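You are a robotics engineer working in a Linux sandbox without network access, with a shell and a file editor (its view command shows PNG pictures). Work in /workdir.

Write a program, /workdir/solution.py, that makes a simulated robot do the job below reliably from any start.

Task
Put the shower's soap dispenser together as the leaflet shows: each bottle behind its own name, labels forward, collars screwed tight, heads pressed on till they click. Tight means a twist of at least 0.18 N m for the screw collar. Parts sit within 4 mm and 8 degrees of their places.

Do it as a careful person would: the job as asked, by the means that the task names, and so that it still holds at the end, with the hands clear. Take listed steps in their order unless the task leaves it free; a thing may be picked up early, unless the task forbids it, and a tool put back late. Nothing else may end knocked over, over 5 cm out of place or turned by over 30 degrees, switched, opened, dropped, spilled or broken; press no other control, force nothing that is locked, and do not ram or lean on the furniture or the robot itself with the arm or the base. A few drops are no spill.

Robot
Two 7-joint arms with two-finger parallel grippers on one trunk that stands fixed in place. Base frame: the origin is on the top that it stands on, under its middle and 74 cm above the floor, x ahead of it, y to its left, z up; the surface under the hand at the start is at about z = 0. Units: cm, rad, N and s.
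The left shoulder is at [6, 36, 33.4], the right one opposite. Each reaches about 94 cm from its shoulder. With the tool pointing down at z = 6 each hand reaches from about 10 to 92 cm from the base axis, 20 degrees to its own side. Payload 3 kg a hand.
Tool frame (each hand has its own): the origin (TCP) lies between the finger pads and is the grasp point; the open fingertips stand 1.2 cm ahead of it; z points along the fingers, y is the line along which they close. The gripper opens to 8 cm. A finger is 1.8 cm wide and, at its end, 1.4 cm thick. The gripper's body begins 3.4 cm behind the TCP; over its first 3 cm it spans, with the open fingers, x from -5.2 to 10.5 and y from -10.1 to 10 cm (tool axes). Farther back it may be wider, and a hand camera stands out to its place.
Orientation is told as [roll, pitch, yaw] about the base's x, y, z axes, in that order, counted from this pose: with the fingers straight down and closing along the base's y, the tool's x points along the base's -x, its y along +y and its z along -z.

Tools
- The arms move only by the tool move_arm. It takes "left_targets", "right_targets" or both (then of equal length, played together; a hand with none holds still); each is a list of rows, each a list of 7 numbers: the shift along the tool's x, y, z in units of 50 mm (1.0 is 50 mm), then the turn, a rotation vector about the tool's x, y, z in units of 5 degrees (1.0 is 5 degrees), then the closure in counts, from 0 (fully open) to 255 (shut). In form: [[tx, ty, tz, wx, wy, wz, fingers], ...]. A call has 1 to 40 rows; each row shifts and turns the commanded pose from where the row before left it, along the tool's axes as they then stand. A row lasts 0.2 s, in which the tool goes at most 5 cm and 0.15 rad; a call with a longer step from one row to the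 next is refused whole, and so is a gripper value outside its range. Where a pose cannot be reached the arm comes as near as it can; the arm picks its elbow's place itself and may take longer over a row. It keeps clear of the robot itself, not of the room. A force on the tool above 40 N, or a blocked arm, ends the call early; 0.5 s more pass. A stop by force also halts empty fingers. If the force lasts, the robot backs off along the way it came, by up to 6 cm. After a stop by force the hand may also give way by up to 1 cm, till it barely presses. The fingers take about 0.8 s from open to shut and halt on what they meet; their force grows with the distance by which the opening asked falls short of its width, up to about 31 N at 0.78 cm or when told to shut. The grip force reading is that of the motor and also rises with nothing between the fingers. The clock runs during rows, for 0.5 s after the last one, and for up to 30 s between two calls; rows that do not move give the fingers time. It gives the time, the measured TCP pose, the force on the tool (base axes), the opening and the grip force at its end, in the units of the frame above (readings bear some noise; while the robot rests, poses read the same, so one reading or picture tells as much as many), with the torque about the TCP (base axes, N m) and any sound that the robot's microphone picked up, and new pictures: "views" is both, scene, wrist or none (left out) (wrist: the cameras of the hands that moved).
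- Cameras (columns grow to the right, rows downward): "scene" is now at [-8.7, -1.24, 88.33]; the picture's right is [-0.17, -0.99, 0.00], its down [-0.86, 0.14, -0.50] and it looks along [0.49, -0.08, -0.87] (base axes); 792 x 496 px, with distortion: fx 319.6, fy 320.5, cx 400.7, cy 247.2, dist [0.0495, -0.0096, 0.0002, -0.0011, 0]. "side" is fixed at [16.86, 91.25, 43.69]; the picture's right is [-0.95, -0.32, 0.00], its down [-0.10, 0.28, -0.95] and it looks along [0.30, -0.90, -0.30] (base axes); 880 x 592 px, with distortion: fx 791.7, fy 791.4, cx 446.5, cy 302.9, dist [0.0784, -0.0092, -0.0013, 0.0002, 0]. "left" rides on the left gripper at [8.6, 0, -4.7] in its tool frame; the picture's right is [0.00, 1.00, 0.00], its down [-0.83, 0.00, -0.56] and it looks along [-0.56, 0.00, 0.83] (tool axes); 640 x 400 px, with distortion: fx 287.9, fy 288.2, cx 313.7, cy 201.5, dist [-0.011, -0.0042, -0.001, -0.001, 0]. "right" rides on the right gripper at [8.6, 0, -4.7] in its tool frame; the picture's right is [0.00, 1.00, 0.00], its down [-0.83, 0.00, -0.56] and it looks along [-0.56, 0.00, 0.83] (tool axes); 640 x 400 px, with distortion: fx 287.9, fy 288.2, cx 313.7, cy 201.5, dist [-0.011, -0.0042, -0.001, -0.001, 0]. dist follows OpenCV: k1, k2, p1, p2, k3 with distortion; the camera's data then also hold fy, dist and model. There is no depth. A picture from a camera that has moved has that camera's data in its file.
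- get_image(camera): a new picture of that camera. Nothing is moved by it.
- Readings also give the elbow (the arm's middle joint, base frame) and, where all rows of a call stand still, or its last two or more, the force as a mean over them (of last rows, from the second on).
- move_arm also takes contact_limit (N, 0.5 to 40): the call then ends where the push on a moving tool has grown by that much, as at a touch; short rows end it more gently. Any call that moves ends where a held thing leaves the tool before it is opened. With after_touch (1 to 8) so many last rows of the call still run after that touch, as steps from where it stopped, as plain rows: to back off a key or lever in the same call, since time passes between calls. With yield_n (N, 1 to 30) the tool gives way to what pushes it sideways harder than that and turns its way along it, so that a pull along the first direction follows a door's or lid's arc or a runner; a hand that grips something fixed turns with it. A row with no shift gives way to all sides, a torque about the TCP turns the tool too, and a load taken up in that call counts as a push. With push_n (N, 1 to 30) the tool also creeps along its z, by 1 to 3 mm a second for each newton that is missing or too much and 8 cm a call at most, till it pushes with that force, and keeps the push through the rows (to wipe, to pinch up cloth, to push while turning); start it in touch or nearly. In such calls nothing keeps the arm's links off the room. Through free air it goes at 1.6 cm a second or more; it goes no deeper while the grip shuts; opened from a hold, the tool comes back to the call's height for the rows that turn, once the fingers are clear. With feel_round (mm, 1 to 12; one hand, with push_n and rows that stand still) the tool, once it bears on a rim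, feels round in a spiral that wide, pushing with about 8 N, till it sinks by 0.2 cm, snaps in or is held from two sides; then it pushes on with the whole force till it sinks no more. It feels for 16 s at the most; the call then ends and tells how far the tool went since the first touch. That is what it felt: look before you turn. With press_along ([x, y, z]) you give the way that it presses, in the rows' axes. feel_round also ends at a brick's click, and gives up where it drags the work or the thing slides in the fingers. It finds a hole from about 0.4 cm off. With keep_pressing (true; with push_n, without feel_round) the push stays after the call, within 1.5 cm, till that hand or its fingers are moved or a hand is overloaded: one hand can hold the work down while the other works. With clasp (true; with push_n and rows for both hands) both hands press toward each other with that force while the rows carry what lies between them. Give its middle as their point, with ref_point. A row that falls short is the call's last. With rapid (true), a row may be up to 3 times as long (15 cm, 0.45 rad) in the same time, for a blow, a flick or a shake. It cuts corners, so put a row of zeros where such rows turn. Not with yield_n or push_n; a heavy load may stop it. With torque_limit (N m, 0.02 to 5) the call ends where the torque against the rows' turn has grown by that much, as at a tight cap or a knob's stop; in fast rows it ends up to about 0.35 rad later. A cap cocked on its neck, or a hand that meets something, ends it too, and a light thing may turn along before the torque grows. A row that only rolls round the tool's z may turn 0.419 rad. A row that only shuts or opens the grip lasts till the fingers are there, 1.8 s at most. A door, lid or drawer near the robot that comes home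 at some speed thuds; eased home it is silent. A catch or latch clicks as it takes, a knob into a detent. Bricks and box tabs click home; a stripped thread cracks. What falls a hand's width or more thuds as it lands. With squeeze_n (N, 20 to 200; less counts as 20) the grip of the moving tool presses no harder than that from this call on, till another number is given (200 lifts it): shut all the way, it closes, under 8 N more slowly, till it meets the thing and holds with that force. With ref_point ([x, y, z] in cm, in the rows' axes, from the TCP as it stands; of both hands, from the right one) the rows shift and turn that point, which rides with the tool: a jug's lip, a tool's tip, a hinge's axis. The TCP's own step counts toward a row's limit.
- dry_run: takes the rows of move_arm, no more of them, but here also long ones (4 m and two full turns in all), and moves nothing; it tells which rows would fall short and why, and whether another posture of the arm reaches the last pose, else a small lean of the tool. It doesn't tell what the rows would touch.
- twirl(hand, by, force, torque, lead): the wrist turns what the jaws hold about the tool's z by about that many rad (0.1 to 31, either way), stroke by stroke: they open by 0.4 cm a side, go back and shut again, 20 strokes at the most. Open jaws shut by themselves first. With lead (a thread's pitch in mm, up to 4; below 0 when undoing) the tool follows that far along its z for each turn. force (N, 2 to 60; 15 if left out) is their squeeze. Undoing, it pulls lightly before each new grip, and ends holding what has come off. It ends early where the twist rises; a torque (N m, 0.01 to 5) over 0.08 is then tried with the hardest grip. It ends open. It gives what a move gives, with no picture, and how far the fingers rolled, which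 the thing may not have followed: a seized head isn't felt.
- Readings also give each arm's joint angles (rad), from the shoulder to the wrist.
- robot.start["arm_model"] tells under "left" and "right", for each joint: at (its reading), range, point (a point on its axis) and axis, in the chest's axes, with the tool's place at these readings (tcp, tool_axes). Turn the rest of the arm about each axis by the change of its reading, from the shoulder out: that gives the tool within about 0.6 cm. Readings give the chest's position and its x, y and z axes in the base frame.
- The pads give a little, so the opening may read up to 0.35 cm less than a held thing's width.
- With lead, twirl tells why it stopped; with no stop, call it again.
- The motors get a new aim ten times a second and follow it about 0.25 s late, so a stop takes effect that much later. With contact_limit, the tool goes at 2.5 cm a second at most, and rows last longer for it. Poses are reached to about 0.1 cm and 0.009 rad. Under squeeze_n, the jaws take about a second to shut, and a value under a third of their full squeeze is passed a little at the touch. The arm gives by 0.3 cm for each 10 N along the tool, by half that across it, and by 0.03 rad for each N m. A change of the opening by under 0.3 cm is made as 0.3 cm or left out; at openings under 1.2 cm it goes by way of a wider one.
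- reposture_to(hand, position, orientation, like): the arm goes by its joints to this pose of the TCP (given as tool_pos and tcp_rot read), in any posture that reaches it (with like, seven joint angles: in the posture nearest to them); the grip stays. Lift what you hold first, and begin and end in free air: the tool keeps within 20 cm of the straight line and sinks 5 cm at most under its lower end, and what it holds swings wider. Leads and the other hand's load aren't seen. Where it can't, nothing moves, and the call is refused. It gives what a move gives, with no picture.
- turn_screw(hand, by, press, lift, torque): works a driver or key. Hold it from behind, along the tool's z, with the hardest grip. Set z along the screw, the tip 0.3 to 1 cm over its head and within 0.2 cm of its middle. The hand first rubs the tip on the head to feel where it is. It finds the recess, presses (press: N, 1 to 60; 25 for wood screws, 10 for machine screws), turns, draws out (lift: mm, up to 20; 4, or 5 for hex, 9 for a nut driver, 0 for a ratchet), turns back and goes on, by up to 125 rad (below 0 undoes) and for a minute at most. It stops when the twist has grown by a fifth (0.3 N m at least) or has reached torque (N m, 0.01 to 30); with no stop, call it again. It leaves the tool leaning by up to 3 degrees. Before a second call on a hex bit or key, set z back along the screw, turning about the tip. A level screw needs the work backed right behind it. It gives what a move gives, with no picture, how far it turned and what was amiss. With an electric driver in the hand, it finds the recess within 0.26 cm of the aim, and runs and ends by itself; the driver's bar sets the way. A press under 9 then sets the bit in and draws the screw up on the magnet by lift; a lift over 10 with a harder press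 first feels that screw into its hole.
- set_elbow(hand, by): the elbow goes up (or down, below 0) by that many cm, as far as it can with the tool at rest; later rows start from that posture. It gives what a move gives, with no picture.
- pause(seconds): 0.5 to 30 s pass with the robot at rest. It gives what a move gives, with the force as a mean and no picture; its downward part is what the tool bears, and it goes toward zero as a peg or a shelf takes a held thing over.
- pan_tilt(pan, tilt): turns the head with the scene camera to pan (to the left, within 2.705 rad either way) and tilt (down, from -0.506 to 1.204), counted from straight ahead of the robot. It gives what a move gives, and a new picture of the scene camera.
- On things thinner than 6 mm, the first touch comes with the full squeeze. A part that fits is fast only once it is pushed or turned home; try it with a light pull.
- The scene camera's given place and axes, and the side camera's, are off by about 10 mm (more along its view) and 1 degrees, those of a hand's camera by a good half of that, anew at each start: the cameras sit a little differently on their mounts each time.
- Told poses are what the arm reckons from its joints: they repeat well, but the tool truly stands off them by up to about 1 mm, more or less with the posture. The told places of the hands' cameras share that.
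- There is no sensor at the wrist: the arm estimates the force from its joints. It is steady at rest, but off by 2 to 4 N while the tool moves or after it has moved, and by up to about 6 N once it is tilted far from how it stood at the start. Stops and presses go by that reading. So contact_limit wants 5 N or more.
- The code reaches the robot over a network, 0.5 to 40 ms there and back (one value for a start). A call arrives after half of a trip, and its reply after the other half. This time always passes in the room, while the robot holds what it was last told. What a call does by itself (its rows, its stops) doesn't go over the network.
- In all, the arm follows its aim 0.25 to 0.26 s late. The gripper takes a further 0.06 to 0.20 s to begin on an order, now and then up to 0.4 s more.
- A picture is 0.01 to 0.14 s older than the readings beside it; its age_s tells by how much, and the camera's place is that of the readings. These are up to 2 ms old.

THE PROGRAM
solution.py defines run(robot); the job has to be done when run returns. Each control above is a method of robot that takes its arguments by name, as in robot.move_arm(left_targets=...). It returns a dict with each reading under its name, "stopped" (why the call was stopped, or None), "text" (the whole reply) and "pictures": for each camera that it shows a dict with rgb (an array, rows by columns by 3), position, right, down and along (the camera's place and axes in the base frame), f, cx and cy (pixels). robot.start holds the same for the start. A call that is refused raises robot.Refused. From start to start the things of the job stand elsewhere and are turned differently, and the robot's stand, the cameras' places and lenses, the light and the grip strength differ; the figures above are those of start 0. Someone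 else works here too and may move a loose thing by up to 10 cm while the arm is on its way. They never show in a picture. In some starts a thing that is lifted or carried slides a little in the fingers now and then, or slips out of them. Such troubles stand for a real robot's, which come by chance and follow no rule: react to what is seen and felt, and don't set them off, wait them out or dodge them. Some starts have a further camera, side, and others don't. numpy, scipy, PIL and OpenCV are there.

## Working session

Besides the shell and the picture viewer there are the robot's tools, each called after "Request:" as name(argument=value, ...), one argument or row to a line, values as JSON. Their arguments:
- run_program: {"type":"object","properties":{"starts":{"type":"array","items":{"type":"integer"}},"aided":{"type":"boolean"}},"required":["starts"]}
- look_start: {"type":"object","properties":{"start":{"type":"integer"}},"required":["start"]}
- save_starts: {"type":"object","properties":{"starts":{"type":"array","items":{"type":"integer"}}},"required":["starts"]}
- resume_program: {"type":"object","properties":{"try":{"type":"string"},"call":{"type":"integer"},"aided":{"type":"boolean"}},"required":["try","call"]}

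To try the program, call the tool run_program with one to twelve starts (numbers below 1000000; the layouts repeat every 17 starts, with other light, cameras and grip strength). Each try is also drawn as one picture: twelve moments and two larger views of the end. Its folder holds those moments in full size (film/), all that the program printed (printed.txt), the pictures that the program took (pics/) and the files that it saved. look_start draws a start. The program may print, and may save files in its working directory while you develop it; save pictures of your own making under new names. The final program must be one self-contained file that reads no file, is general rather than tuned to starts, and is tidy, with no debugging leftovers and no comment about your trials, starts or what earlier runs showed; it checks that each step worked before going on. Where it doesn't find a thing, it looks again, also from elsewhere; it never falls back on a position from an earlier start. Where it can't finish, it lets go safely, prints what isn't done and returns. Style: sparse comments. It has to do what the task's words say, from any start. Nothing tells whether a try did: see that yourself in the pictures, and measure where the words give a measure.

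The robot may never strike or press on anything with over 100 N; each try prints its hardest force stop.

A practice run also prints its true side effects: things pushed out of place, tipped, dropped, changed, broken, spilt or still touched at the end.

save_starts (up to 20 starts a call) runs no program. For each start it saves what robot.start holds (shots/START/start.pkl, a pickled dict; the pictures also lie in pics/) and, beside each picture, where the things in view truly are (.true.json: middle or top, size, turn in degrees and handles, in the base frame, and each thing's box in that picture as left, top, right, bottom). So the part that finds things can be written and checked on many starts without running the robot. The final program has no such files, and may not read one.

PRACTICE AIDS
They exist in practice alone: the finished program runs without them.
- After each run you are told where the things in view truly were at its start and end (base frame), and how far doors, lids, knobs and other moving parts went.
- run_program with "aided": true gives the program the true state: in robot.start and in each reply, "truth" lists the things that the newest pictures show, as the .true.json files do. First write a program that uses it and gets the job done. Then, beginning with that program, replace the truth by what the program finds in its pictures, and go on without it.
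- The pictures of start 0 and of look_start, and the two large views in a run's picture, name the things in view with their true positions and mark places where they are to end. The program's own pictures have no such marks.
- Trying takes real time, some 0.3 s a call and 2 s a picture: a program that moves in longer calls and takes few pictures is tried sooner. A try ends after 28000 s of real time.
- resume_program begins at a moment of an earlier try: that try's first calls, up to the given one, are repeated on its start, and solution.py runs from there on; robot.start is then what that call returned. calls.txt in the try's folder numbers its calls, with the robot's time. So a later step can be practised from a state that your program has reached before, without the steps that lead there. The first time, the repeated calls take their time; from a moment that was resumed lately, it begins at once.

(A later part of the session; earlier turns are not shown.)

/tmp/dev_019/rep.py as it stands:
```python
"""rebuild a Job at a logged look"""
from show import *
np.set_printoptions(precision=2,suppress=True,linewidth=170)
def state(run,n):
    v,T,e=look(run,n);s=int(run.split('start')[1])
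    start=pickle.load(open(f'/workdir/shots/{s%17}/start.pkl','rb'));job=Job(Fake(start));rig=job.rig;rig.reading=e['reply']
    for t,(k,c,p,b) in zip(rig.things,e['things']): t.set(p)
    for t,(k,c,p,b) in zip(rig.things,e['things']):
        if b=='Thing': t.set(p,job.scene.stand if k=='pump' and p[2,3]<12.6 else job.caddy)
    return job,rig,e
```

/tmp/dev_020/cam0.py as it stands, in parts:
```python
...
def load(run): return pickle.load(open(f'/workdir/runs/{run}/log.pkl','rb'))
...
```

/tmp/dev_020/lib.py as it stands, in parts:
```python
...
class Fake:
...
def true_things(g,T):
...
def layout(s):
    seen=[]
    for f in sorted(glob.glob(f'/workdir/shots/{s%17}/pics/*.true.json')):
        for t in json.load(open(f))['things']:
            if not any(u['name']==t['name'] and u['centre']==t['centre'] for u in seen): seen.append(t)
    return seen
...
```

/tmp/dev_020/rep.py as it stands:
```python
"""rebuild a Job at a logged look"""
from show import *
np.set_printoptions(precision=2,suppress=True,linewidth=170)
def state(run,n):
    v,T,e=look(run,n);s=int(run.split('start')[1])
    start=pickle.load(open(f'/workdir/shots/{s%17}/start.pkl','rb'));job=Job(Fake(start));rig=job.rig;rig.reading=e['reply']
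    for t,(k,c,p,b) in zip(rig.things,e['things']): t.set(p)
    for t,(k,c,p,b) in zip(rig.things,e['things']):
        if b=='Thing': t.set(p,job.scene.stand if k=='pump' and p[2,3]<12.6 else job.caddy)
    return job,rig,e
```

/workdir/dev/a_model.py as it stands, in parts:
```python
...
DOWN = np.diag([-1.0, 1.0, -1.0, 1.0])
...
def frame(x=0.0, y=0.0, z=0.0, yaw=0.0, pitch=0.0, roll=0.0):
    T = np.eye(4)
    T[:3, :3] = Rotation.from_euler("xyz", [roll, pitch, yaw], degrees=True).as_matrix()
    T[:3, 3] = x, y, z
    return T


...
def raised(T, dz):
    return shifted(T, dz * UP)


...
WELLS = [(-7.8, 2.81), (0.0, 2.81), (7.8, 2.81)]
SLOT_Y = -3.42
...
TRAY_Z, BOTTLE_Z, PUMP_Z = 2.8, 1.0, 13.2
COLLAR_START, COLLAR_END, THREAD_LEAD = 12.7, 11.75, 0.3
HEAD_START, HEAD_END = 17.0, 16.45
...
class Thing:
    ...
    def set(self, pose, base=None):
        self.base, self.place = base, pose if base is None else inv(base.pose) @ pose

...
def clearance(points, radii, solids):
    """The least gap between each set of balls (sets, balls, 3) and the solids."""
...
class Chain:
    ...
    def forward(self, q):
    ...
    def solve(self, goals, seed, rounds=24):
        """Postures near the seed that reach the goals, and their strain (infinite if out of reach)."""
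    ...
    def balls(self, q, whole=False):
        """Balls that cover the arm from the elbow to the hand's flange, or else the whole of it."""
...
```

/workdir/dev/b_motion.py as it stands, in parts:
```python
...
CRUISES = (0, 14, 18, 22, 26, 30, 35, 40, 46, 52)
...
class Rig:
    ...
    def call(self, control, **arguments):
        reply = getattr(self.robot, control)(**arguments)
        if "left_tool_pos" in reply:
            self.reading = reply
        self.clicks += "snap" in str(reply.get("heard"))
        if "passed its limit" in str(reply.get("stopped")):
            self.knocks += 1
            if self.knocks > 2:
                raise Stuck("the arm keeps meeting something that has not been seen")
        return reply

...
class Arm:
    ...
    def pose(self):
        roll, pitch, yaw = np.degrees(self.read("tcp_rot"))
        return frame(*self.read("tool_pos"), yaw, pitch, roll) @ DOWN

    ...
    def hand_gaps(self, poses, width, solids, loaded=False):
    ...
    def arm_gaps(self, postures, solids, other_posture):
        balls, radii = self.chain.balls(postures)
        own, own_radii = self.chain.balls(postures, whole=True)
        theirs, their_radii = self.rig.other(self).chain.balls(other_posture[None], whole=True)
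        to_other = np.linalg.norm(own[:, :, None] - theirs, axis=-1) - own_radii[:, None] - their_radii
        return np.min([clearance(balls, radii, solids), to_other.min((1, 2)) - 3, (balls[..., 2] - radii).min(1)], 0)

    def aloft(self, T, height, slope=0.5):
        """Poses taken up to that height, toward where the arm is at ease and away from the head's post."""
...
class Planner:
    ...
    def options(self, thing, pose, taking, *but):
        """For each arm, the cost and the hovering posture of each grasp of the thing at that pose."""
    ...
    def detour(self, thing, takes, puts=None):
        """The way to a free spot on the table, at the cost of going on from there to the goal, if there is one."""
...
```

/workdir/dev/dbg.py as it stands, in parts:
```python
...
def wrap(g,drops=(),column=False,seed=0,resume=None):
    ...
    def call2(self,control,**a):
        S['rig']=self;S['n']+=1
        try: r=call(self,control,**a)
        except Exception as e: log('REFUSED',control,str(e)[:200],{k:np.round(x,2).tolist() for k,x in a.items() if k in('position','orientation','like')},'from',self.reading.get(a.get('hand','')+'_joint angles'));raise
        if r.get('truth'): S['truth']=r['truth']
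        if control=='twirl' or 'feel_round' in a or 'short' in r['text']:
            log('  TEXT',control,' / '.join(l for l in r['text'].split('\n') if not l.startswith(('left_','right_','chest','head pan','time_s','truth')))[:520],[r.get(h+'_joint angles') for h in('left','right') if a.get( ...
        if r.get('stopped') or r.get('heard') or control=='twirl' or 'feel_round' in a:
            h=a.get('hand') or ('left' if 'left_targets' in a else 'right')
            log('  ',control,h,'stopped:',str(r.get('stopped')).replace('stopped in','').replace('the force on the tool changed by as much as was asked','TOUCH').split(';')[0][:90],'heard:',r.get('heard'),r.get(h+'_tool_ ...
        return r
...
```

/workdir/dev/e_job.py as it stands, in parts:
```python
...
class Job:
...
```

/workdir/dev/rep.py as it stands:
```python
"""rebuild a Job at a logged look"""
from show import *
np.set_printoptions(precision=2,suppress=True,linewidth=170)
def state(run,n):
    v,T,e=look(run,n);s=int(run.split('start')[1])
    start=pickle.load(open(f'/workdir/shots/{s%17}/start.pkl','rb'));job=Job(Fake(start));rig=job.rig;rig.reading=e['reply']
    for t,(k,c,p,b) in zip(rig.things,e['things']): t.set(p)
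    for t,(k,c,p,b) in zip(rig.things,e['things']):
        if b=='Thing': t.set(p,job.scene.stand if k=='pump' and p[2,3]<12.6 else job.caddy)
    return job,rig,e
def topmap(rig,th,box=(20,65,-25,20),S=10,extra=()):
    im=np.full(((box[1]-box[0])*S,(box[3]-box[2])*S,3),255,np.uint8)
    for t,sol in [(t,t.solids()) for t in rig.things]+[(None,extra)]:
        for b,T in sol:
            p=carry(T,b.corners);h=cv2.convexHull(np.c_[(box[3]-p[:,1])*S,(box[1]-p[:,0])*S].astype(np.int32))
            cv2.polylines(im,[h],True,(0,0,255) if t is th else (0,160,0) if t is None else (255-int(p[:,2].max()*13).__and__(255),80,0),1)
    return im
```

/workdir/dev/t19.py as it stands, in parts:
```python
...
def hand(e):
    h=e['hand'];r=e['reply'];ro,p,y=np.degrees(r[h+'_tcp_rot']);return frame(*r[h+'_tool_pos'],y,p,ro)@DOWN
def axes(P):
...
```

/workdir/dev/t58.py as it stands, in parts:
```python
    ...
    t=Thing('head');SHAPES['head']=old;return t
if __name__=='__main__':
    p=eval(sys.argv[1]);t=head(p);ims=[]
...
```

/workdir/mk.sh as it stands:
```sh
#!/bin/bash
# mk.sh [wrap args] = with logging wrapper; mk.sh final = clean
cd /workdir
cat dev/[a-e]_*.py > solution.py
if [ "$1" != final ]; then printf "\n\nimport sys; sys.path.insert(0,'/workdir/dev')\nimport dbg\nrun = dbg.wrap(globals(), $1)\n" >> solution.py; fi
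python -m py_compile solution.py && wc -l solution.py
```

```bash
cd /workdir && ./mk.sh final && cp solution.py v/final_031.py && grep -n "dbg\|workdir\|open(" solution.py
```

```text
1789 solution.py
```

Request:
run_program(
  starts=[53,64,58,66,54,52,60,55],
  aided=false,
)

```text
start 53: the simulator could not run this start; take another

start 64: the program ran to its end; ended at 1032 s after 473 calls; force stops 0; side effects: none; picture: runs/031_start64/film.png
truly, at the start (base frame, cm): dispenser caddy middle [32.4, -1.8, 1.8], turned 124.0 degrees; drip tray middle [50.7, -5.2, 1.1], turned -88.0 degrees; green dispenser bottle middle [30.0, 30.4, 6.1], turned -71.0 degrees; dip pump middle [51.1, -24.7, 8.8], turned -85.0 degrees; orange dispenser bottle middle [30.7, 18.1, 6.1], turned -126.0 degrees; dip pump middle [51.6, -30.7, 8.8], turned -85.0 degrees; blue dispenser bottle middle [40.2, 17.2, 6.1], turned -43.0 degrees; dip pump middle [52.2, -36.7, 8.8], turned -85.0 degrees; screw collar middle [35.4, -22.1, 1.0], turned 118.0 degrees; pump head middle [26.8, -25.1, 1.1], turned -106.0 degrees; screw collar middle [42.7, -26.0, 1.0], turned 80.0 degrees; pump head middle [20.5, -29.7, 1.1], turned -91.0 degrees; screw collar middle [36.8, -31.8, 1.0], turned -73.0 degrees; pump head middle [23.3, -35.6, 1.1], turned -67.0 degrees; leaflet middle [65.8, 21.6, 13.3], turned -86.0 degrees; pump stand middle [51.6, -30.7, 6.1], turned -85.0 degrees
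truly, at the end (base frame, cm): dispenser caddy middle [32.4, -1.8, 1.8], turned 124.0 degrees; drip tray middle [35.2, 0.1, 3.9], turned -56.0 degrees; green dispenser bottle middle [34.5, -9.8, 7.1], turned 124.0 degrees; dip pump middle [25.8, 3.1, 9.8], turned -25.0 degrees; orange dispenser bottle middle [30.1, -3.4, 7.1], turned 124.0 degrees; dip pump middle [30.1, -3.3, 9.8], turned -40.0 degrees; blue dispenser bottle middle [25.8, 3.1, 7.1], turned 124.0 degrees; dip pump middle [34.5, -9.8, 9.8], turned -35.0 degrees; screw collar middle [34.5, -9.8, 12.7], turned 118.0 degrees; pump head middle [35.7, -8.9, 17.5], turned 125.0 degrees; screw collar middle [30.1, -3.4, 12.7], turned 61.0 degrees; pump head middle [20.5, -29.7, 1.1], turned -91.0 degrees; screw collar middle [25.8, 3.1, 12.7], turned -74.0 degrees; pump head middle [31.3, -2.5, 17.5], turned 124.0 degrees; pump stand middle [51.6, -30.7, 6.1], turned -85.0 degrees
no clear way for the left arm
no clear way for the left arm
no clear way for the left arm
no clear way for the left arm
no clear way for the left arm
Not done: putting the head in its place, and what comes after it; the head cannot be put down
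no clear way for the left arm
no clear way for the left arm
no clear way for the left arm
no clear way for the left arm
the head cannot be put down
no clear way for the left arm

start 58: the program ran to its end; ended at 1096 s after 512 calls; force stops 0; side effects: none; picture: runs/031_start58/film.png
truly, at the start (base frame, cm): dispenser caddy middle [39.0, 9.8, 1.8], turned 127.0 degrees; drip tray middle [18.8, 11.5, 1.1], turned -84.0 degrees; green dispenser bottle middle [49.5, 43.1, 6.1], turned -100.0 degrees; dip pump middle [44.6, -10.3, 8.8], turned -73.0 degrees; orange dispenser bottle middle [26.0, 28.9, 6.1], turned -138.0 degrees; dip pump middle [46.4, -16.0, 8.8], turned -73.0 degrees; blue dispenser bottle middle [50.7, 33.4, 6.1], turned -139.0 degrees; dip pump middle [48.2, -21.7, 8.8], turned -73.0 degrees; screw collar middle [35.0, -8.0, 1.0], turned 85.0 degrees; pump head middle [15.9, -3.2, 1.1], turned -90.0 degrees; screw collar middle [35.6, -15.7, 1.0], turned -38.0 degrees; pump head middle [28.5, -15.5, 1.1], turned -61.0 degrees; screw collar middle [34.2, -24.6, 1.0], turned 28.0 degrees; pump head middle [13.7, -9.3, 1.1], turned -61.0 degrees; leaflet middle [67.7, 39.1, 13.3], turned -94.0 degrees; pump stand middle [46.4, -16.0, 6.1], turned -73.0 degrees
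truly, at the end (base frame, cm): dispenser caddy middle [39.0, 9.7, 1.8], turned 127.0 degrees; drip tray middle [41.7, 11.7, 3.9], turned -53.0 degrees; green dispenser bottle middle [41.6, 1.8, 7.1], turned 128.0 degrees; dip pump middle [32.1, 14.3, 9.8], turned -47.0 degrees; orange dispenser bottle middle [36.9, 8.0, 7.1], turned 127.0 degrees; dip pump middle [36.8, 8.0, 9.8], turned -40.0 degrees; blue dispenser bottle middle [32.1, 14.3, 7.1], turned 127.0 degrees; dip pump middle [41.7, 1.8, 9.8], turned -36.0 degrees; screw collar middle [41.6, 1.8, 12.7], turned 116.0 degrees; pump head middle [42.8, 2.7, 17.5], turned 128.0 degrees; screw collar middle [36.9, 8.0, 12.7], turned -22.0 degrees; pump head middle [33.3, 15.2, 17.5], turned 128.0 degrees; screw collar middle [32.1, 14.3, 12.7], turned 62.0 degrees; pump head middle [38.0, 8.9, 17.4], turned 128.0 degrees

start 66: the program ran to its end; ended at 1386 s after 676 calls; force stops 0; side effects: none; picture: runs/031_start66/film.png
truly, at the start (base frame, cm): dispenser caddy middle [30.6, 11.7, 1.8], turned 110.0 degrees; drip tray middle [14.7, 10.9, 1.1], turned -84.0 degrees; green dispenser bottle middle [23.0, 45.1, 6.1], turned 46.0 degrees; dip pump middle [43.3, -8.7, 8.8], turned -106.0 degrees; orange dispenser bottle middle [26.5, 31.5, 6.1], turned -105.0 degrees; dip pump middle [41.6, -14.5, 8.8], turned -106.0 degrees; blue dispenser bottle middle [37.5, 33.5, 6.1], turned 116.0 degrees; dip pump middle [40.0, -20.2, 8.8], turned -106.0 degrees; screw collar middle [29.5, -12.5, 1.0], turned 95.0 degrees; pump head middle [24.3, -5.1, 1.1], turned -87.0 degrees; screw collar middle [30.4, -19.2, 1.0], turned 67.0 degrees; pump head middle [4.6, -11.3, 1.1],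 turned -86.0 degrees; screw collar middle [27.2, -24.8, 1.0], turned 90.0 degrees; pump head middle [8.5, -22.1, 1.1], turned -119.0 degrees; leaflet middle [58.8, 26.4, 13.3], turned -94.0 degrees; pump stand middle [41.6, -14.5, 6.1], turned -106.0 degrees
truly, at the end (base frame, cm): dispenser caddy middle [30.6, 11.7, 1.8], turned 110.0 degrees; drip tray middle [33.7, 12.8, 3.9], turned 110.0 degrees; green dispenser bottle middle [30.7, 3.3, 7.1], turned 110.0 degrees; dip pump middle [25.3, 18.1, 9.8], turned -99.0 degrees; orange dispenser bottle middle [27.9, 10.8, 7.1], turned 111.0 degrees; dip pump middle [27.9, 10.8, 9.8], turned -69.0 degrees; blue dispenser bottle middle [25.3, 18.1, 7.1], turned 110.0 degrees; dip pump middle [30.6, 3.4, 9.8], turned -97.0 degrees; screw collar middle [30.7, 3.3, 12.7], turned 92.0 degrees; pump head middle [32.0, 3.9, 17.5], turned 110.0 degrees; screw collar middle [25.3, 18.1, 12.7], turned -174.0 degrees; pump head middle [29.3, 11.3, 17.7], turned 110.0 degrees; screw collar middle [27.9, 10.8, 12.9], turned -169.0 degrees; pump head middle [26.7, 18.6, 17.5], turned 110.0 degrees
the green bottle has been put down, to be taken anew
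the orange bottle has slipped out of the left hand
the orange bottle has slipped out of the right hand
the orange bottle has been put down, to be taken anew
the head has been put down, to be taken anew

start 54: the program ran to its end; ended at 998 s after 494 calls; force stops 0; side effects: none; picture: runs/031_start54/film.png
truly, at the start (base frame, cm): dispenser caddy middle [44.6, 0.2, 1.8], turned -9.0 degrees; drip tray middle [15.7, 8.3, 1.1], turned -133.0 degrees; green dispenser bottle middle [38.8, 35.8, 6.1], turned -146.0 degrees; dip pump middle [41.1, -13.8, 8.8], turned -90.0 degrees; orange dispenser bottle middle [31.1, 25.2, 6.1], turned -65.0 degrees; dip pump middle [41.1, -19.8, 8.8], turned -90.0 degrees; blue dispenser bottle middle [42.4, 23.7, 6.1], turned -84.0 degrees; dip pump middle [41.1, -25.8, 8.8], turned -90.0 degrees; screw collar middle [26.8, -3.7, 1.0], turned 87.0 degrees; pump head middle [16.8, -4.8, 1.1], turned -70.0 degrees; screw collar middle [27.0, -11.4, 1.0], turned 87.0 degrees; pump head middle [13.5, -13.5, 1.1], turned -105.0 degrees; screw collar middle [28.8, -24.9, 1.0], turned 61.0 degrees; pump head middle [11.7, -18.2, 1.1], turned -87.0 degrees; pump stand middle [41.1, -19.8, 6.1], turned -90.0 degrees; leaflet middle [60.3, 35.9, 13.3], turned -82.0 degrees
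truly, at the end (base frame, cm): dispenser caddy middle [44.6, 0.2, 1.8], turned -9.0 degrees; drip tray middle [44.0, -3.1, 3.9], turned 171.0 degrees; green dispenser bottle middle [37.3, 4.2, 7.1], turned -8.0 degrees; dip pump middle [52.8, 1.7, 9.8], turned -75.0 degrees; orange dispenser bottle middle [45.1, 3.0, 7.1], turned -9.0 degrees; dip pump middle [45.2, 3.0, 9.8], turned -68.0 degrees; blue dispenser bottle middle [52.8, 1.7, 7.1], turned -9.0 degrees; dip pump middle [37.4, 4.2, 9.8], turned -67.0 degrees; screw collar middle [37.3, 4.2, 12.7], turned 103.0 degrees; pump head middle [37.1, 2.7, 17.4], turned -9.0 degrees; screw collar middle [45.1, 3.0, 12.7], turned 119.0 degrees; pump head middle [45.0, 1.5, 17.6], turned -8.0 degrees; screw collar middle [52.8, 1.7, 12.7], turned 93.0 degrees; pump head middle [52.6, 0.2, 17.5], turned -9.0 degrees

start 52: the program ran to its end; ended at 1049 s after 522 calls; force stops 0; side effects: none; picture: runs/031_start52/film.png
truly, at the start (base frame, cm): dispenser caddy middle [58.0, 5.6, 1.8], turned 179.0 degrees; drip tray middle [15.8, 4.4, 1.1], turned 80.0 degrees; green dispenser bottle middle [26.1, 30.4, 6.1], turned -93.0 degrees; dip pump middle [48.1, -14.0, 8.8], turned -62.0 degrees; orange dispenser bottle middle [37.2, 37.5, 6.1], turned -14.0 degrees; dip pump middle [50.9, -19.3, 8.8], turned -62.0 degrees; blue dispenser bottle middle [36.8, 22.7, 6.1], turned 96.0 degrees; dip pump middle [53.7, -24.7, 8.8], turned -62.0 degrees; screw collar middle [26.9, 2.0, 1.0], turned 118.0 degrees; pump head middle [31.4, -4.2, 1.1], turned -114.0 degrees; screw collar middle [37.9, -12.4, 1.0], turned 99.0 degrees; pump head middle [27.6, -10.4, 1.1], turned -71.0 degrees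; screw collar middle [34.6, -22.7, 1.0], turned 60.0 degrees; pump head middle [15.5, -11.3, 1.1], turned -123.0 degrees; pump stand middle [50.9, -19.3, 6.1], turned -62.0 degrees; leaflet middle [62.1, 39.5, 13.3], turned -91.0 degrees
truly, at the end (base frame, cm): dispenser caddy middle [58.0, 5.6, 1.8], turned 179.0 degrees; drip tray middle [58.0, 8.9, 3.9], turned 179.0 degrees; green dispenser bottle middle [65.7, 2.7, 7.1], turned 179.0 degrees; dip pump middle [50.3, 2.8, 9.8], turned -46.0 degrees; orange dispenser bottle middle [58.1, 2.7, 7.1], turned 179.0 degrees; dip pump middle [58.1, 2.7, 9.8], turned -47.0 degrees; blue dispenser bottle middle [50.3, 2.8, 7.1], turned 179.0 degrees; dip pump middle [65.7, 2.7, 9.8], turned -57.0 degrees; screw collar middle [65.7, 2.7, 12.7], turned 142.0 degrees; pump head middle [58.1, 4.2, 17.4], turned 180.0 degrees; screw collar middle [58.1, 2.7, 12.7], turned 127.0 degrees; pump head middle [65.7, 4.1, 17.5], turned 180.0 degrees; screw collar middle [50.3, 2.8, 12.7], turned 83.0 degrees; pump head middle [50.3, 4.3, 17.6], turned 179.0 degrees

start 60: the program ran to its end; ended at 1094 s after 531 calls; force stops 0; side effects: none; picture: runs/031_start60/film.png
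truly, at the start (base frame, cm): dispenser caddy middle [54.9, 3.4, 1.8], turned -6.0 degrees; drip tray middle [29.6, 15.7, 1.1], turned -67.0 degrees; green dispenser bottle middle [44.2, 41.0, 6.1], turned 52.0 degrees; dip pump middle [44.5, -11.7, 8.8], turned -80.0 degrees; orange dispenser bottle middle [25.7, 30.1, 6.1], turned -99.0 degrees; dip pump middle [45.5, -17.6, 8.8], turned -80.0 degrees; blue dispenser bottle middle [47.9, 22.4, 6.1], turned 172.0 degrees; dip pump middle [46.5, -23.5, 8.8], turned -80.0 degrees; screw collar middle [35.3, -2.8, 1.0], turned 98.0 degrees; pump head middle [25.7, -1.4, 1.1], turned -56.0 degrees; screw collar middle [35.1, -13.0, 1.0], turned 72.0 degrees; pump head middle [20.6, -12.6, 1.1], turned 168.0 degrees; screw collar middle [35.4, -24.9, 1.0], turned 55.0 degrees; pump head middle [16.3, -21.3, 1.1], turned 54.0 degrees; leaflet middle [65.3, 40.8, 13.3], turned -85.0 degrees; pump stand middle [45.5, -17.6, 6.1], turned -80.0 degrees
truly, at the end (base frame, cm): dispenser caddy middle [54.9, 3.4, 1.8], turned -6.0 degrees; drip tray middle [54.6, 0.1, 3.9], turned 174.0 degrees; green dispenser bottle middle [47.5, 6.9, 7.1], turned -5.0 degrees; dip pump middle [63.0, 5.4, 9.8], turned -45.0 degrees; orange dispenser bottle middle [55.3, 6.2, 7.1], turned -5.0 degrees; dip pump middle [55.3, 6.2, 9.8], turned -53.0 degrees; blue dispenser bottle middle [63.0, 5.4, 7.1], turned -5.0 degrees; dip pump middle [47.4, 6.9, 9.8], turned -50.0 degrees; screw collar middle [47.5, 6.9, 12.7], turned 115.0 degrees; pump head middle [55.1, 4.7, 17.5], turned -6.0 degrees; screw collar middle [55.3, 6.2, 12.7], turned 92.0 degrees; pump head middle [47.3, 5.5, 17.6], turned -5.0 degrees; screw collar middle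 [63.0, 5.4, 12.7], turned 91.0 degrees; pump head middle [62.8, 3.9, 17.5], turned -5.0 degrees
the orange bottle has been put down, to be taken anew
the head has been put down, to be taken anew

start 55: the program ran to its end; ended at 1228 s after 602 calls; force stops 0; side effects: none; picture: runs/031_start55/film.png
truly, at the start (base frame, cm): dispenser caddy middle [39.5, -15.0, 1.8], turned -90.0 degrees; drip tray middle [25.7, -17.1, 1.1], turned 86.0 degrees; green dispenser bottle middle [44.6, 14.6, 6.1], turned 123.0 degrees; dip pump middle [50.2, -35.8, 8.8], turned -95.0 degrees; orange dispenser bottle middle [36.4, 14.6, 6.1], turned -99.0 degrees; dip pump middle [49.7, -41.8, 8.8], turned -95.0 degrees; blue dispenser bottle middle [31.9, 5.4, 6.1], turned -58.0 degrees; dip pump middle [49.2, -47.8, 8.8], turned -95.0 degrees; screw collar middle [32.8, -32.0, 1.0], turned -3.0 degrees; pump head middle [21.5, -31.6, 1.1], turned -119.0 degrees; screw collar middle [40.6, -37.2, 1.0], turned 98.0 degrees; pump head middle [26.5, -37.4, 1.1], turned -73.0 degrees; screw collar middle [38.4, -44.1, 1.0], turned 94.0 degrees; pump head middle [26.7, -47.0, 1.1], turned -93.0 degrees; leaflet middle [64.4, 1.1, 13.3], turned -100.0 degrees; pump stand middle [49.7, -41.8, 6.1], turned -95.0 degrees
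truly, at the end (base frame, cm): dispenser caddy middle [39.5, -15.0, 1.8], turned -90.0 degrees; drip tray middle [36.1, -15.0, 3.9], turned 90.0 degrees; green dispenser bottle middle [42.3, -7.2, 7.1], turned -90.0 degrees; dip pump middle [42.4, -22.7, 9.8], turned -65.0 degrees; orange dispenser bottle middle [42.4, -15.0, 7.1], turned -90.0 degrees; dip pump middle [42.3, -15.0, 9.8], turned -93.0 degrees; blue dispenser bottle middle [42.4, -22.8, 7.1], turned -90.0 degrees; dip pump middle [42.3, -7.2, 9.8], turned -35.0 degrees; screw collar middle [42.3, -7.2, 12.7], turned 3.0 degrees; pump head middle [40.9, -22.7, 17.5], turned -90.0 degrees; screw collar middle [42.4, -22.8, 12.7], turned -80.0 degrees; pump head middle [40.8, -15.0, 17.4], turned -90.0 degrees; screw collar middle [42.4, -15.0, 12.7], turned -138.0 degrees; pump head middle [40.8, -7.2, 17.5], turned -90.0 degrees
the pump has slipped out of the right hand
the collar has slipped out of the right hand
the collar is not where it was
the collar has been put down, to be taken anew
```

```bash
cd /workdir; ls runs/031_start53 runs/031_start64 runs/031_start64/pics | head -30; ls runs/031_start64/pics | tail -5; tail -30 runs/031_start64/calls.txt | cut -c1-200; grep -n twirl runs/031_start66/calls.txt; free -m
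```

```text
runs/031_start64:
calls.txt
film
film.png
pics
printed.txt
solution.py

runs/031_start64/pics:
000_left.json
000_left.png
000_right.json
000_right.png
000_scene.json
000_scene.png
000_side.json
000_side.png
006_left.json
006_left.png
008_left.json
008_left.png
015_right.json
015_right.png
018_right.json
018_right.png
020_right.json
020_right.png
024_right.json
024_right.png
026_right.json
520_left.png
521_left.json
521_left.png
525_left.json
525_left.png
444 959.9 s move_arm
445 960.8 s move_arm
446 961.7 s move_arm
447 972.9 s reposture_to
448 976.0 s reposture_to
449 979.9 s reposture_to
450 983.2 s reposture_to
451 983.2 s dry_run
452 984.9 s move_arm
453 985.9 s move_arm
454 987.4 s move_arm
455 988.1 s move_arm
456 989.0 s move_arm
457 989.8 s move_arm
458 991.5 s move_arm
459 993.1 s move_arm
460 994.2 s move_arm
461 996.1 s move_arm
462 999.9 s move_arm
463 1003.7 s move_arm
464 1007.5 s move_arm
465 1011.2 s move_arm
466 1015.0 s move_arm
467 1018.7 s move_arm
468 1022.6 s move_arm
469 1026.3 s move_arm
470 1028.8 s move_arm
471 1029.7 s move_arm
472 1030.6 s move_arm
473 1031.5 s move_arm
428:428 783.9 s twirl
429:429 806.1 s twirl
472:472 934.8 s twirl
473:473 960.0 s twirl
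474:474 980.2 s twirl
536:536 1146.7 s twirl
537:537 1169.8 s twirl
               total        used        free      shared  buff/cache   available
Mem:            3984         316        3693          13         197        3667
Swap:              0           0           0ls: cannot access 'runs/031_start53': No such file or directory
```

View /workdir/runs/031_start64/film.png

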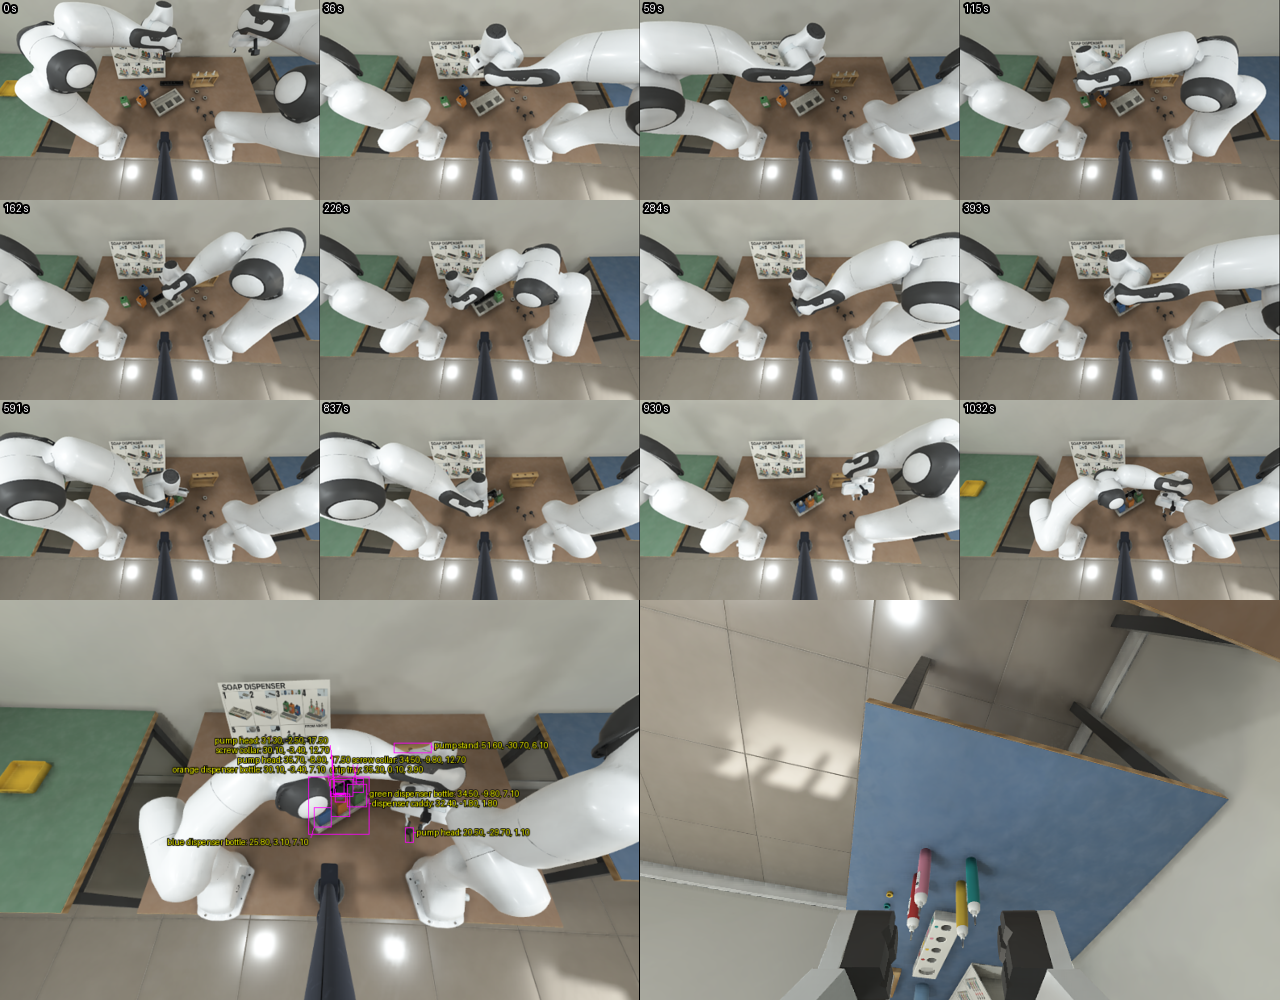

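```bash
cd /workdir && ls runs/031_start64/pics | tail -24 | grep json | while read f; do echo $f $(tr -d ' \n' < runs/031_start64/pics/$f | cut -c1-260); done; cat dev/lib.py | head -70; ls runs | grep -E "start(13|30|47)$"
```

```text
504_left.json {"position":[17.64,-24.45,24.5],"right":[0.2601,0.9656,0.0026],"down":[0.9484,-0.2549,-0.1885],"along":[-0.1814,0.0514,-0.982],"f":287.9,"cx":313.7,"cy":201.5,"fy":288.2,"dist":[-0.011,-0.0042,-0.001,-0.001,0],"model":"radial","age_s":0.085}
508_left.json {"position":[19.38,-28.75,14.33],"right":[0.295,0.9555,-0.0035],"down":[0.9397,-0.2908,-0.1798],"along":[-0.1728,0.0497,-0.9837],"f":287.9,"cx":313.7,"cy":201.5,"fy":288.2,"dist":[-0.011,-0.0042,-0.001,-0.001,0],"model":"radial","age_s":0.086}
513_left.json {"position":[19.51,-28.85,14.82],"right":[0.2808,0.9597,0.0014],"down":[0.9429,-0.2757,-0.1868],"along":[-0.1789,0.0537,-0.9824],"f":287.9,"cx":313.7,"cy":201.5,"fy":288.2,"dist":[-0.011,-0.0042,-0.001,-0.001,0],"model":"radial","age_s":0.075}
514_left.json {"position":[19.51,-28.85,14.82],"right":[0.2808,0.9597,0.0014],"down":[0.9429,-0.2757,-0.1868],"along":[-0.1789,0.0538,-0.9824],"f":287.9,"cx":313.7,"cy":201.5,"fy":288.2,"dist":[-0.011,-0.0042,-0.001,-0.001,0],"model":"radial","age_s":0.095}
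515_left.json {"position":[19.51,-28.85,14.82],"right":[0.2808,0.9597,0.0014],"down":[0.9429,-0.2757,-0.1868],"along":[-0.1789,0.0538,-0.9824],"f":287.9,"cx":313.7,"cy":201.5,"fy":288.2,"dist":[-0.011,-0.0042,-0.001,-0.001,0],"model":"radial","age_s":0.067}
516_left.json {"position":[19.51,-28.85,14.82],"right":[0.2808,0.9597,0.0014],"down":[0.9429,-0.2757,-0.1868],"along":[-0.1789,0.0538,-0.9824],"f":287.9,"cx":313.7,"cy":201.5,"fy":288.2,"dist":[-0.011,-0.0042,-0.001,-0.001,0],"model":"radial","age_s":0.089}
517_left.json {"position":[19.51,-28.85,14.82],"right":[0.2808,0.9597,0.0014],"down":[0.9429,-0.2757,-0.1868],"along":[-0.1789,0.0538,-0.9824],"f":287.9,"cx":313.7,"cy":201.5,"fy":288.2,"dist":[-0.011,-0.0042,-0.001,-0.001,0],"model":"radial","age_s":0.069}
518_left.json {"position":[19.51,-28.85,14.82],"right":[0.2809,0.9597,0.0014],"down":[0.9429,-0.2757,-0.1868],"along":[-0.1789,0.0538,-0.9824],"f":287.9,"cx":313.7,"cy":201.5,"fy":288.2,"dist":[-0.011,-0.0042,-0.001,-0.001,0],"model":"radial","age_s":0.068}
519_left.json {"position":[19.51,-28.85,14.82],"right":[0.2808,0.9597,0.0014],"down":[0.9429,-0.2757,-0.1868],"along":[-0.1789,0.0538,-0.9824],"f":287.9,"cx":313.7,"cy":201.5,"fy":288.2,"dist":[-0.011,-0.0042,-0.001,-0.001,0],"model":"radial","age_s":0.07}
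520_left.json {"position":[19.51,-28.85,14.82],"right":[0.2809,0.9597,0.0014],"down":[0.9429,-0.2757,-0.1868],"along":[-0.1789,0.0538,-0.9824],"f":287.9,"cx":313.7,"cy":201.5,"fy":288.2,"dist":[-0.011,-0.0042,-0.001,-0.001,0],"model":"radial","age_s":0.083}
521_left.json {"position":[19.51,-28.85,14.82],"right":[0.2809,0.9597,0.0014],"down":[0.9429,-0.2757,-0.1868],"along":[-0.1789,0.0538,-0.9824],"f":287.9,"cx":313.7,"cy":201.5,"fy":288.2,"dist":[-0.011,-0.0042,-0.001,-0.001,0],"model":"radial","age_s":0.079}
525_left.json {"position":[19.5,-28.91,17.35],"right":[0.2808,0.9598,0.0015],"down":[0.943,-0.2755,-0.1871],"along":[-0.1792,0.054,-0.9823],"f":287.9,"cx":313.7,"cy":201.5,"fy":288.2,"dist":[-0.011,-0.0042,-0.001,-0.001,0],"model":"radial","age_s":0.095}
import pickle,json,time,sys,glob,os
def load_parts(g,*names):
    for n in names: exec(compile(open(f'/workdir/dev/{n}.py').read(),n,'exec'),g)
class Fake:
    class Refused(Exception): pass
    def __init__(s,start): s.start=start
def true_things(g,T):
    import numpy as np
    frame=g['frame'];out=[]
    def Thing(k,P,c=None):
        t=g['Thing'](k,c);t.set(P);return t
    for t in T:
        n=t['name'];c=t['centre'];z=t['foot_top_z'][0];P=frame(c[0],c[1],z,t['yaw'])
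        if 'caddy' in n: th=Thing('caddy',P)
        elif 'tray' in n: th=Thing('tray',P)
        elif 'bottle' in n: th=Thing('bottle',P,n.split()[0])
        elif 'dip pump' in n: th=Thing('pump',P@frame(z=10.8))
        elif 'collar' in n: th=Thing('collar',P)
        elif 'head' in n: th=Thing('head',P@frame(y=1.5))
        elif 'stand' in n: th=Thing('stand',P)
        elif 'leaflet' in n: th=Thing('leaflet',P)
        else: continue
        th.tilt=t['tilt'];out.append(th)
    return out
def layout(s):
    seen=[]
    for f in sorted(glob.glob(f'/workdir/shots/{s%17}/pics/*.true.json')):
        for t in json.load(open(f))['things']:
            if not any(u['name']==t['name'] and u['centre']==t['centre'] for u in seen): seen.append(t)
    return seen
class FakeArm:
    def __init__(s,name):
        import numpy as np
        s.name=name;s.fix=np.eye(4);s.width=8.0
def dataset(g,path):
    L=pickle.load(open(path,'rb'));arms={h:FakeArm(h) for h in ('left','right')};views=[];seen=[]
    for tag,h,pic,r in L:
        arms[h].width=r[h+'_width'];v=g['View'](pic,arms[h]);v.tag=tag;v.reply=r;views.append(v)
        for t in r.get('truth',[]):
            if not any(u['name']==t['name'] and u['centre']==t['centre'] for u in seen): seen.append(t)
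    return views,true_things(g,seen),arms
def draw(g,view,items,scale=1):
    import cv2,numpy as np
    im=cv2.resize(view.lens['rgb'][...,::-1].copy(),None,fx=scale,fy=scale,interpolation=cv2.INTER_CUBIC)
    for thing,pose,solids in items:
        e=g['edges_in'](view,thing,pose,solids)
        if not len(e.points): continue
        px=view.project(g['carry'](pose,e.points));o,c=g['measure'](view,e,px)
        for p,oo,cc in zip(px,o,c):
            q=((p+.5)*scale-.5).round().astype(int);im[max(q[1]-scale//2,0):q[1]+1,max(q[0]-scale//2,0):q[0]+1]=(0,255,0) if cc>.5 and abs(oo)<1.3 else (0,0,255)
    return im
def sheet(ims,f,cols):
    import cv2,numpy as np
    ims=list(ims)
    while len(ims)%cols: ims.append(ims[0]*0)
    cv2.imwrite(f,np.vstack([np.hstack(ims[i:i+cols]) for i in range(0,len(ims),cols)]))
016_start13
019_start13
025_start13
026_start13
028_start47
```

```bash
cd /workdir/dev && cat > t63.py <<'E'
from rep import *
import lib
def world(layout, done):
    start=pickle.load(open(f'/workdir/shots/{layout}/start.pkl','rb'));job=Job(Fake(start));rig=job.rig;sc=job.scene
    T=lib.true_things(globals(),lib.layout(layout));used=[]
    for t in rig.things:
        c=[u for u in T if u.name==t.name and u not in used]
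        if c: used.append(c[0]);t.set(c[0].pose)
    sc.tray.set(sc.caddy.pose@frame(0,SLOT_Y,TRAY_Z),sc.caddy)
    for k,w in enumerate(WELLS):
        list(sc.bottles.values())[k].set(sc.caddy.pose@frame(*w,BOTTLE_Z),sc.caddy);sc.pumps[k].set(sc.caddy.pose@frame(*w,PUMP_Z),sc.caddy);sc.collars[k].set(sc.caddy.pose@frame(*w,COLLAR_END),sc.caddy)
    return job,rig,sc
def put(rig,arm,q,width=8.0):
    T=arm.chain.forward(q[None])[2][0];r=dict(rig.reading)
    r[arm.name+'_joint angles']=q.tolist();r[arm.name+'_tool_pos']=T[:3,3].tolist();r[arm.name+'_tcp_rot']=Rotation.from_matrix((T@DOWN)[:3,:3]).as_euler('xyz').tolist();r[arm.name+'_width']=width;rig.reading=r
if __name__=='__main__':
    job,rig,sc=world(13,0)
    h=min(sc.heads,key=lambda t:t.pose[0,3]);k=0
    for t in sc.heads:
        if t is not h: t.set(sc.caddy.pose@frame(*WELLS[k],HEAD_END),sc.caddy);k+=1
    goal=sc.caddy.pose@frame(*WELLS[2],HEAD_END)
    th,plan=job.planner.plan([h],goal);print(plan.cost,plan.arm.name,plan.direct,plan.posture,h.pose[:3,3])
    takes=job.planner.options(h,h.pose,True);puts=job.planner.options(h,goal,False)
    print([ (c.min(),p.min()) for (c,_),(p,_) in zip(takes,puts)], job.planner.detour(h,takes,puts).cost)
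    L,R=rig.arms;put(rig,R,R.home_posture)
    tool=raised(h.pose@plan.grasp,3.5);q,s=L.chain.solve(tool[None],plan.posture);put(rig,L,q[0],2.1);print(q,s)
    solids=rig.solids(h)
    for sl in (.5,1.5):
      for z in CRUISES:
        e=L.aloft(tool,z,sl);q2,s=L.chain.solve(e[None],q[0]);print(sl,z,e[:3,3],s,L.hand_gaps(e[None],2.1,solids),L.arm_gaps(q2,solids,R.joints),clearance(*L.chain.balls(q2),solids))
E
python t63.py
```

```text
10.224912203290648 left True [0.99 0.78 0.23 1.44 0.44 1.46 0.75] [ 22.   -29.73   0.  ]
[(np.float64(2.1626550944643155), np.float64(1.4133299885740591)), (np.float64(1.119082427230091), np.float64(1.3748131760123101))] 12.095160086620167
[[1.03 1.15 0.24 1.04 0.37 1.49 0.78]] [0.1]
0.5 0 [ 22.   -29.73   5.26] [0.1] [5.86] [2.99] [5.72]
0.5 14 [ 20.54 -25.61  14.  ] [0.12] [5.94] [0.36] [8.93]
0.5 18 [ 19.92 -23.86  18.  ] [0.13] [5.53] [-0.2] [10.59]
0.5 22 [ 19.92 -23.86  22.  ] [0.14] [5.53] [-1.53] [8.26]
0.5 26 [ 19.92 -23.86  26.  ] [0.14] [5.53] [-3.13] [8.33]
0.5 30 [ 19.92 -23.86  30.  ] [0.14] [5.53] [-3.3] [8.47]
0.5 35 [ 19.92 -23.86  35.  ] [0.15] [5.55] [-1.49] [8.64]
0.5 40 [ 19.92 -23.86  40.  ] [0.16] [7.77] [1.82] [8.74]
0.5 46 [ 19.92 -23.86  46.  ] [0.17] [11.42] [2.26] [8.68]
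0.5 52 [ 19.92 -23.86  52.  ] [1.8] [15.25] [1.96] [8.19]
1.5 0 [ 22.   -29.73   5.26] [0.1] [5.86] [2.99] [5.72]
1.5 14 [ 19.92 -23.86  14.  ] [0.13] [5.53] [1.08] [8.11]
1.5 18 [ 19.92 -23.86  18.  ] [0.13] [5.53] [-0.2] [10.59]
1.5 22 [ 19.92 -23.86  22.  ] [0.14] [5.53] [-1.53] [8.26]
1.5 26 [ 19.92 -23.86  26.  ] [0.14] [5.53] [-3.13] [8.33]
1.5 30 [ 19.92 -23.86  30.  ] [0.14] [5.53] [-3.3] [8.47]
1.5 35 [ 19.92 -23.86  35.  ] [0.15] [5.55] [-1.49] [8.64]
1.5 40 [ 19.92 -23.86  40.  ] [0.16] [7.77] [1.82] [8.74]
1.5 46 [ 19.92 -23.86  46.  ] [0.17] [11.42] [2.26] [8.68]
1.5 52 [ 19.92 -23.86  52.  ] [1.8] [15.25] [1.96] [8.19]
```

```bash
cd /workdir && sed -n '455,480p' runs/031_start66/calls.txt | tr '\n' ';'; ls runs/031_start66/pics | grep png | awk -F_ '$1>500' | tr '\n' ' '; grep -h -A1 "TEXT twirl" runs/028_start49/log.txt runs/028_start50/log.txt runs/028_start39/log.txt 2>/dev/null | cut -c1-420 | head -20
```

```text
455 844.4 s move_arm;456 845.3 s move_arm;457 846.3 s move_arm;458 847.4 s move_arm;459 848.4 s move_arm;460 849.8 s move_arm;461 852.2 s reposture_to;462 855.4 s reposture_to;463 858.4 s reposture_to;464 861.7 s reposture_to;465 862.5 s move_arm;466 863.6 s move_arm;467 864.5 s move_arm;468 865.6 s move_arm;469 866.5 s move_arm;470 867.5 s move_arm;471 869.4 s move_arm;472 934.8 s twirl;473 960.0 s twirl;474 980.2 s twirl;475 981.1 s move_arm;476 982.0 s move_arm;477 985.0 s move_arm;478 987.0 s reposture_to;479 990.5 s reposture_to;480 994.1 s reposture_to;502_left.png 506_left.png 509_left.png 517_right.png 519_right.png 527_right.png 536_left.png 540_left.png 548_left.png 550_left.png 552_left.png 556_left.png 561_left.png 565_left.png 569_left.png 573_left.png 576_left.png 584_right.png 586_right.png 593_right.png 601_left.png 605_left.png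 613_left.png 615_left.png 617_left.png 620_left.png 629_left.png 636_right.png 640_right.png 649_right.png 651_right.png 653_right.png 657_right.png 666_right.png 671_right.png 675_right.png 682_right.png 684_right.png 689_right.png 692_right.png 696_right.png 705_right.png 707_right.png 709_right.png 712_right.png 716_right.png 720_right.png 729_right.png [ 574.6 c303]   TEXT twirl fingers rolled: 18.85 / strokes: 7 [[-0.15, 0.473, 1.101, 2.314, -0.653, 0.714, -3.553]]
[ 574.6 c303]    twirl left stopped: None heard: None [34.65, -6.6, 14.43] [0.3, -0.6, -1.2] 5.15
[ 596.6 c304]   TEXT twirl fingers rolled: 0.209 / strokes: 2 / stopped: the twist at the wrist rose to the torque asked for [[0.3, 0.264, 0.66, 2.346, -0.267, 0.607, -1.129]]
[ 596.6 c304]    twirl left stopped: the twist at the wrist rose to the torque asked for heard: None [34.6, -6.58, 14.42] [0.6, -1.2, 0.0] 5.12
--
[ 715.6 c344]   TEXT twirl fingers rolled: 18.326 / strokes: 7 [[0.349, 0.091, 0.506, 2.539, -0.093, 0.529, -3.266]]
[ 715.6 c344]    twirl left stopped: None heard: None [35.65, 1.11, 14.38] [0.3, -0.2, 0.2] 5.12
[ 738.4 c345]   TEXT twirl fingers rolled: 0.559 / strokes: 2 / stopped: the twist at the wrist rose to the torque asked for [[0.48, 0.087, 0.379, 2.539, -0.058, 0.524, -0.958]]
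[ 738.4 c345]    twirl left stopped: the twist at the wrist rose to the torque asked for heard: None [35.62, 1.04, 14.3] [0.5, 0.2, -0.6] 5.12
--
[ 853.7 c385]   TEXT twirl fingers rolled: 18.151 / strokes: 7 [[0.548, -0.033, 0.178, 2.698, -0.003, 0.48, -3.29]]
[ 853.7 c385]    twirl left stopped: None heard: None [36.62, 8.94, 14.17] [-1.0, -0.9, 2.3] 5.12
[ 876.9 c386]   TEXT twirl fingers rolled: 0.733 / strokes: 2 / stopped: the twist at the wrist rose to the torque asked for [[0.478, -0.03, 0.248, 2.695, 0.003, 0.48, -1.244]]
[ 876.9 c386]    twirl left stopped: the twist at the wrist rose to the torque asked for heard: None [36.71, 8.92, 14.11] [-1.0, -1.0, 0.7] 5.15
--
[ 551.3 c295]   TEXT twirl fingers rolled: 18.675 / strokes: 7 [[0.319, 0.923, 0.75, 1.414, -0.654, 1.063, -3.356]]
[ 551.3 c295]    twirl left stopped: None heard: None [52.94, -19.07, 14.15] [2.5, -1.0, 0.9] 5.07
[ 574.3 c296]   TEXT twirl fingers rolled: 0.209 / strokes: 2 / stopped: the twist at the wrist rose to the torque asked for [[0.63, 0.778, 0.304, 1.443, -0.251, 0.953, -0.798]]
[ 574.3 c296]    twirl left stopped: the twist at the wrist rose to the torque asked for heard: None [52.95, -19.1, 14.16] [1.9, -0.9, 0.7] 5.04
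--
```

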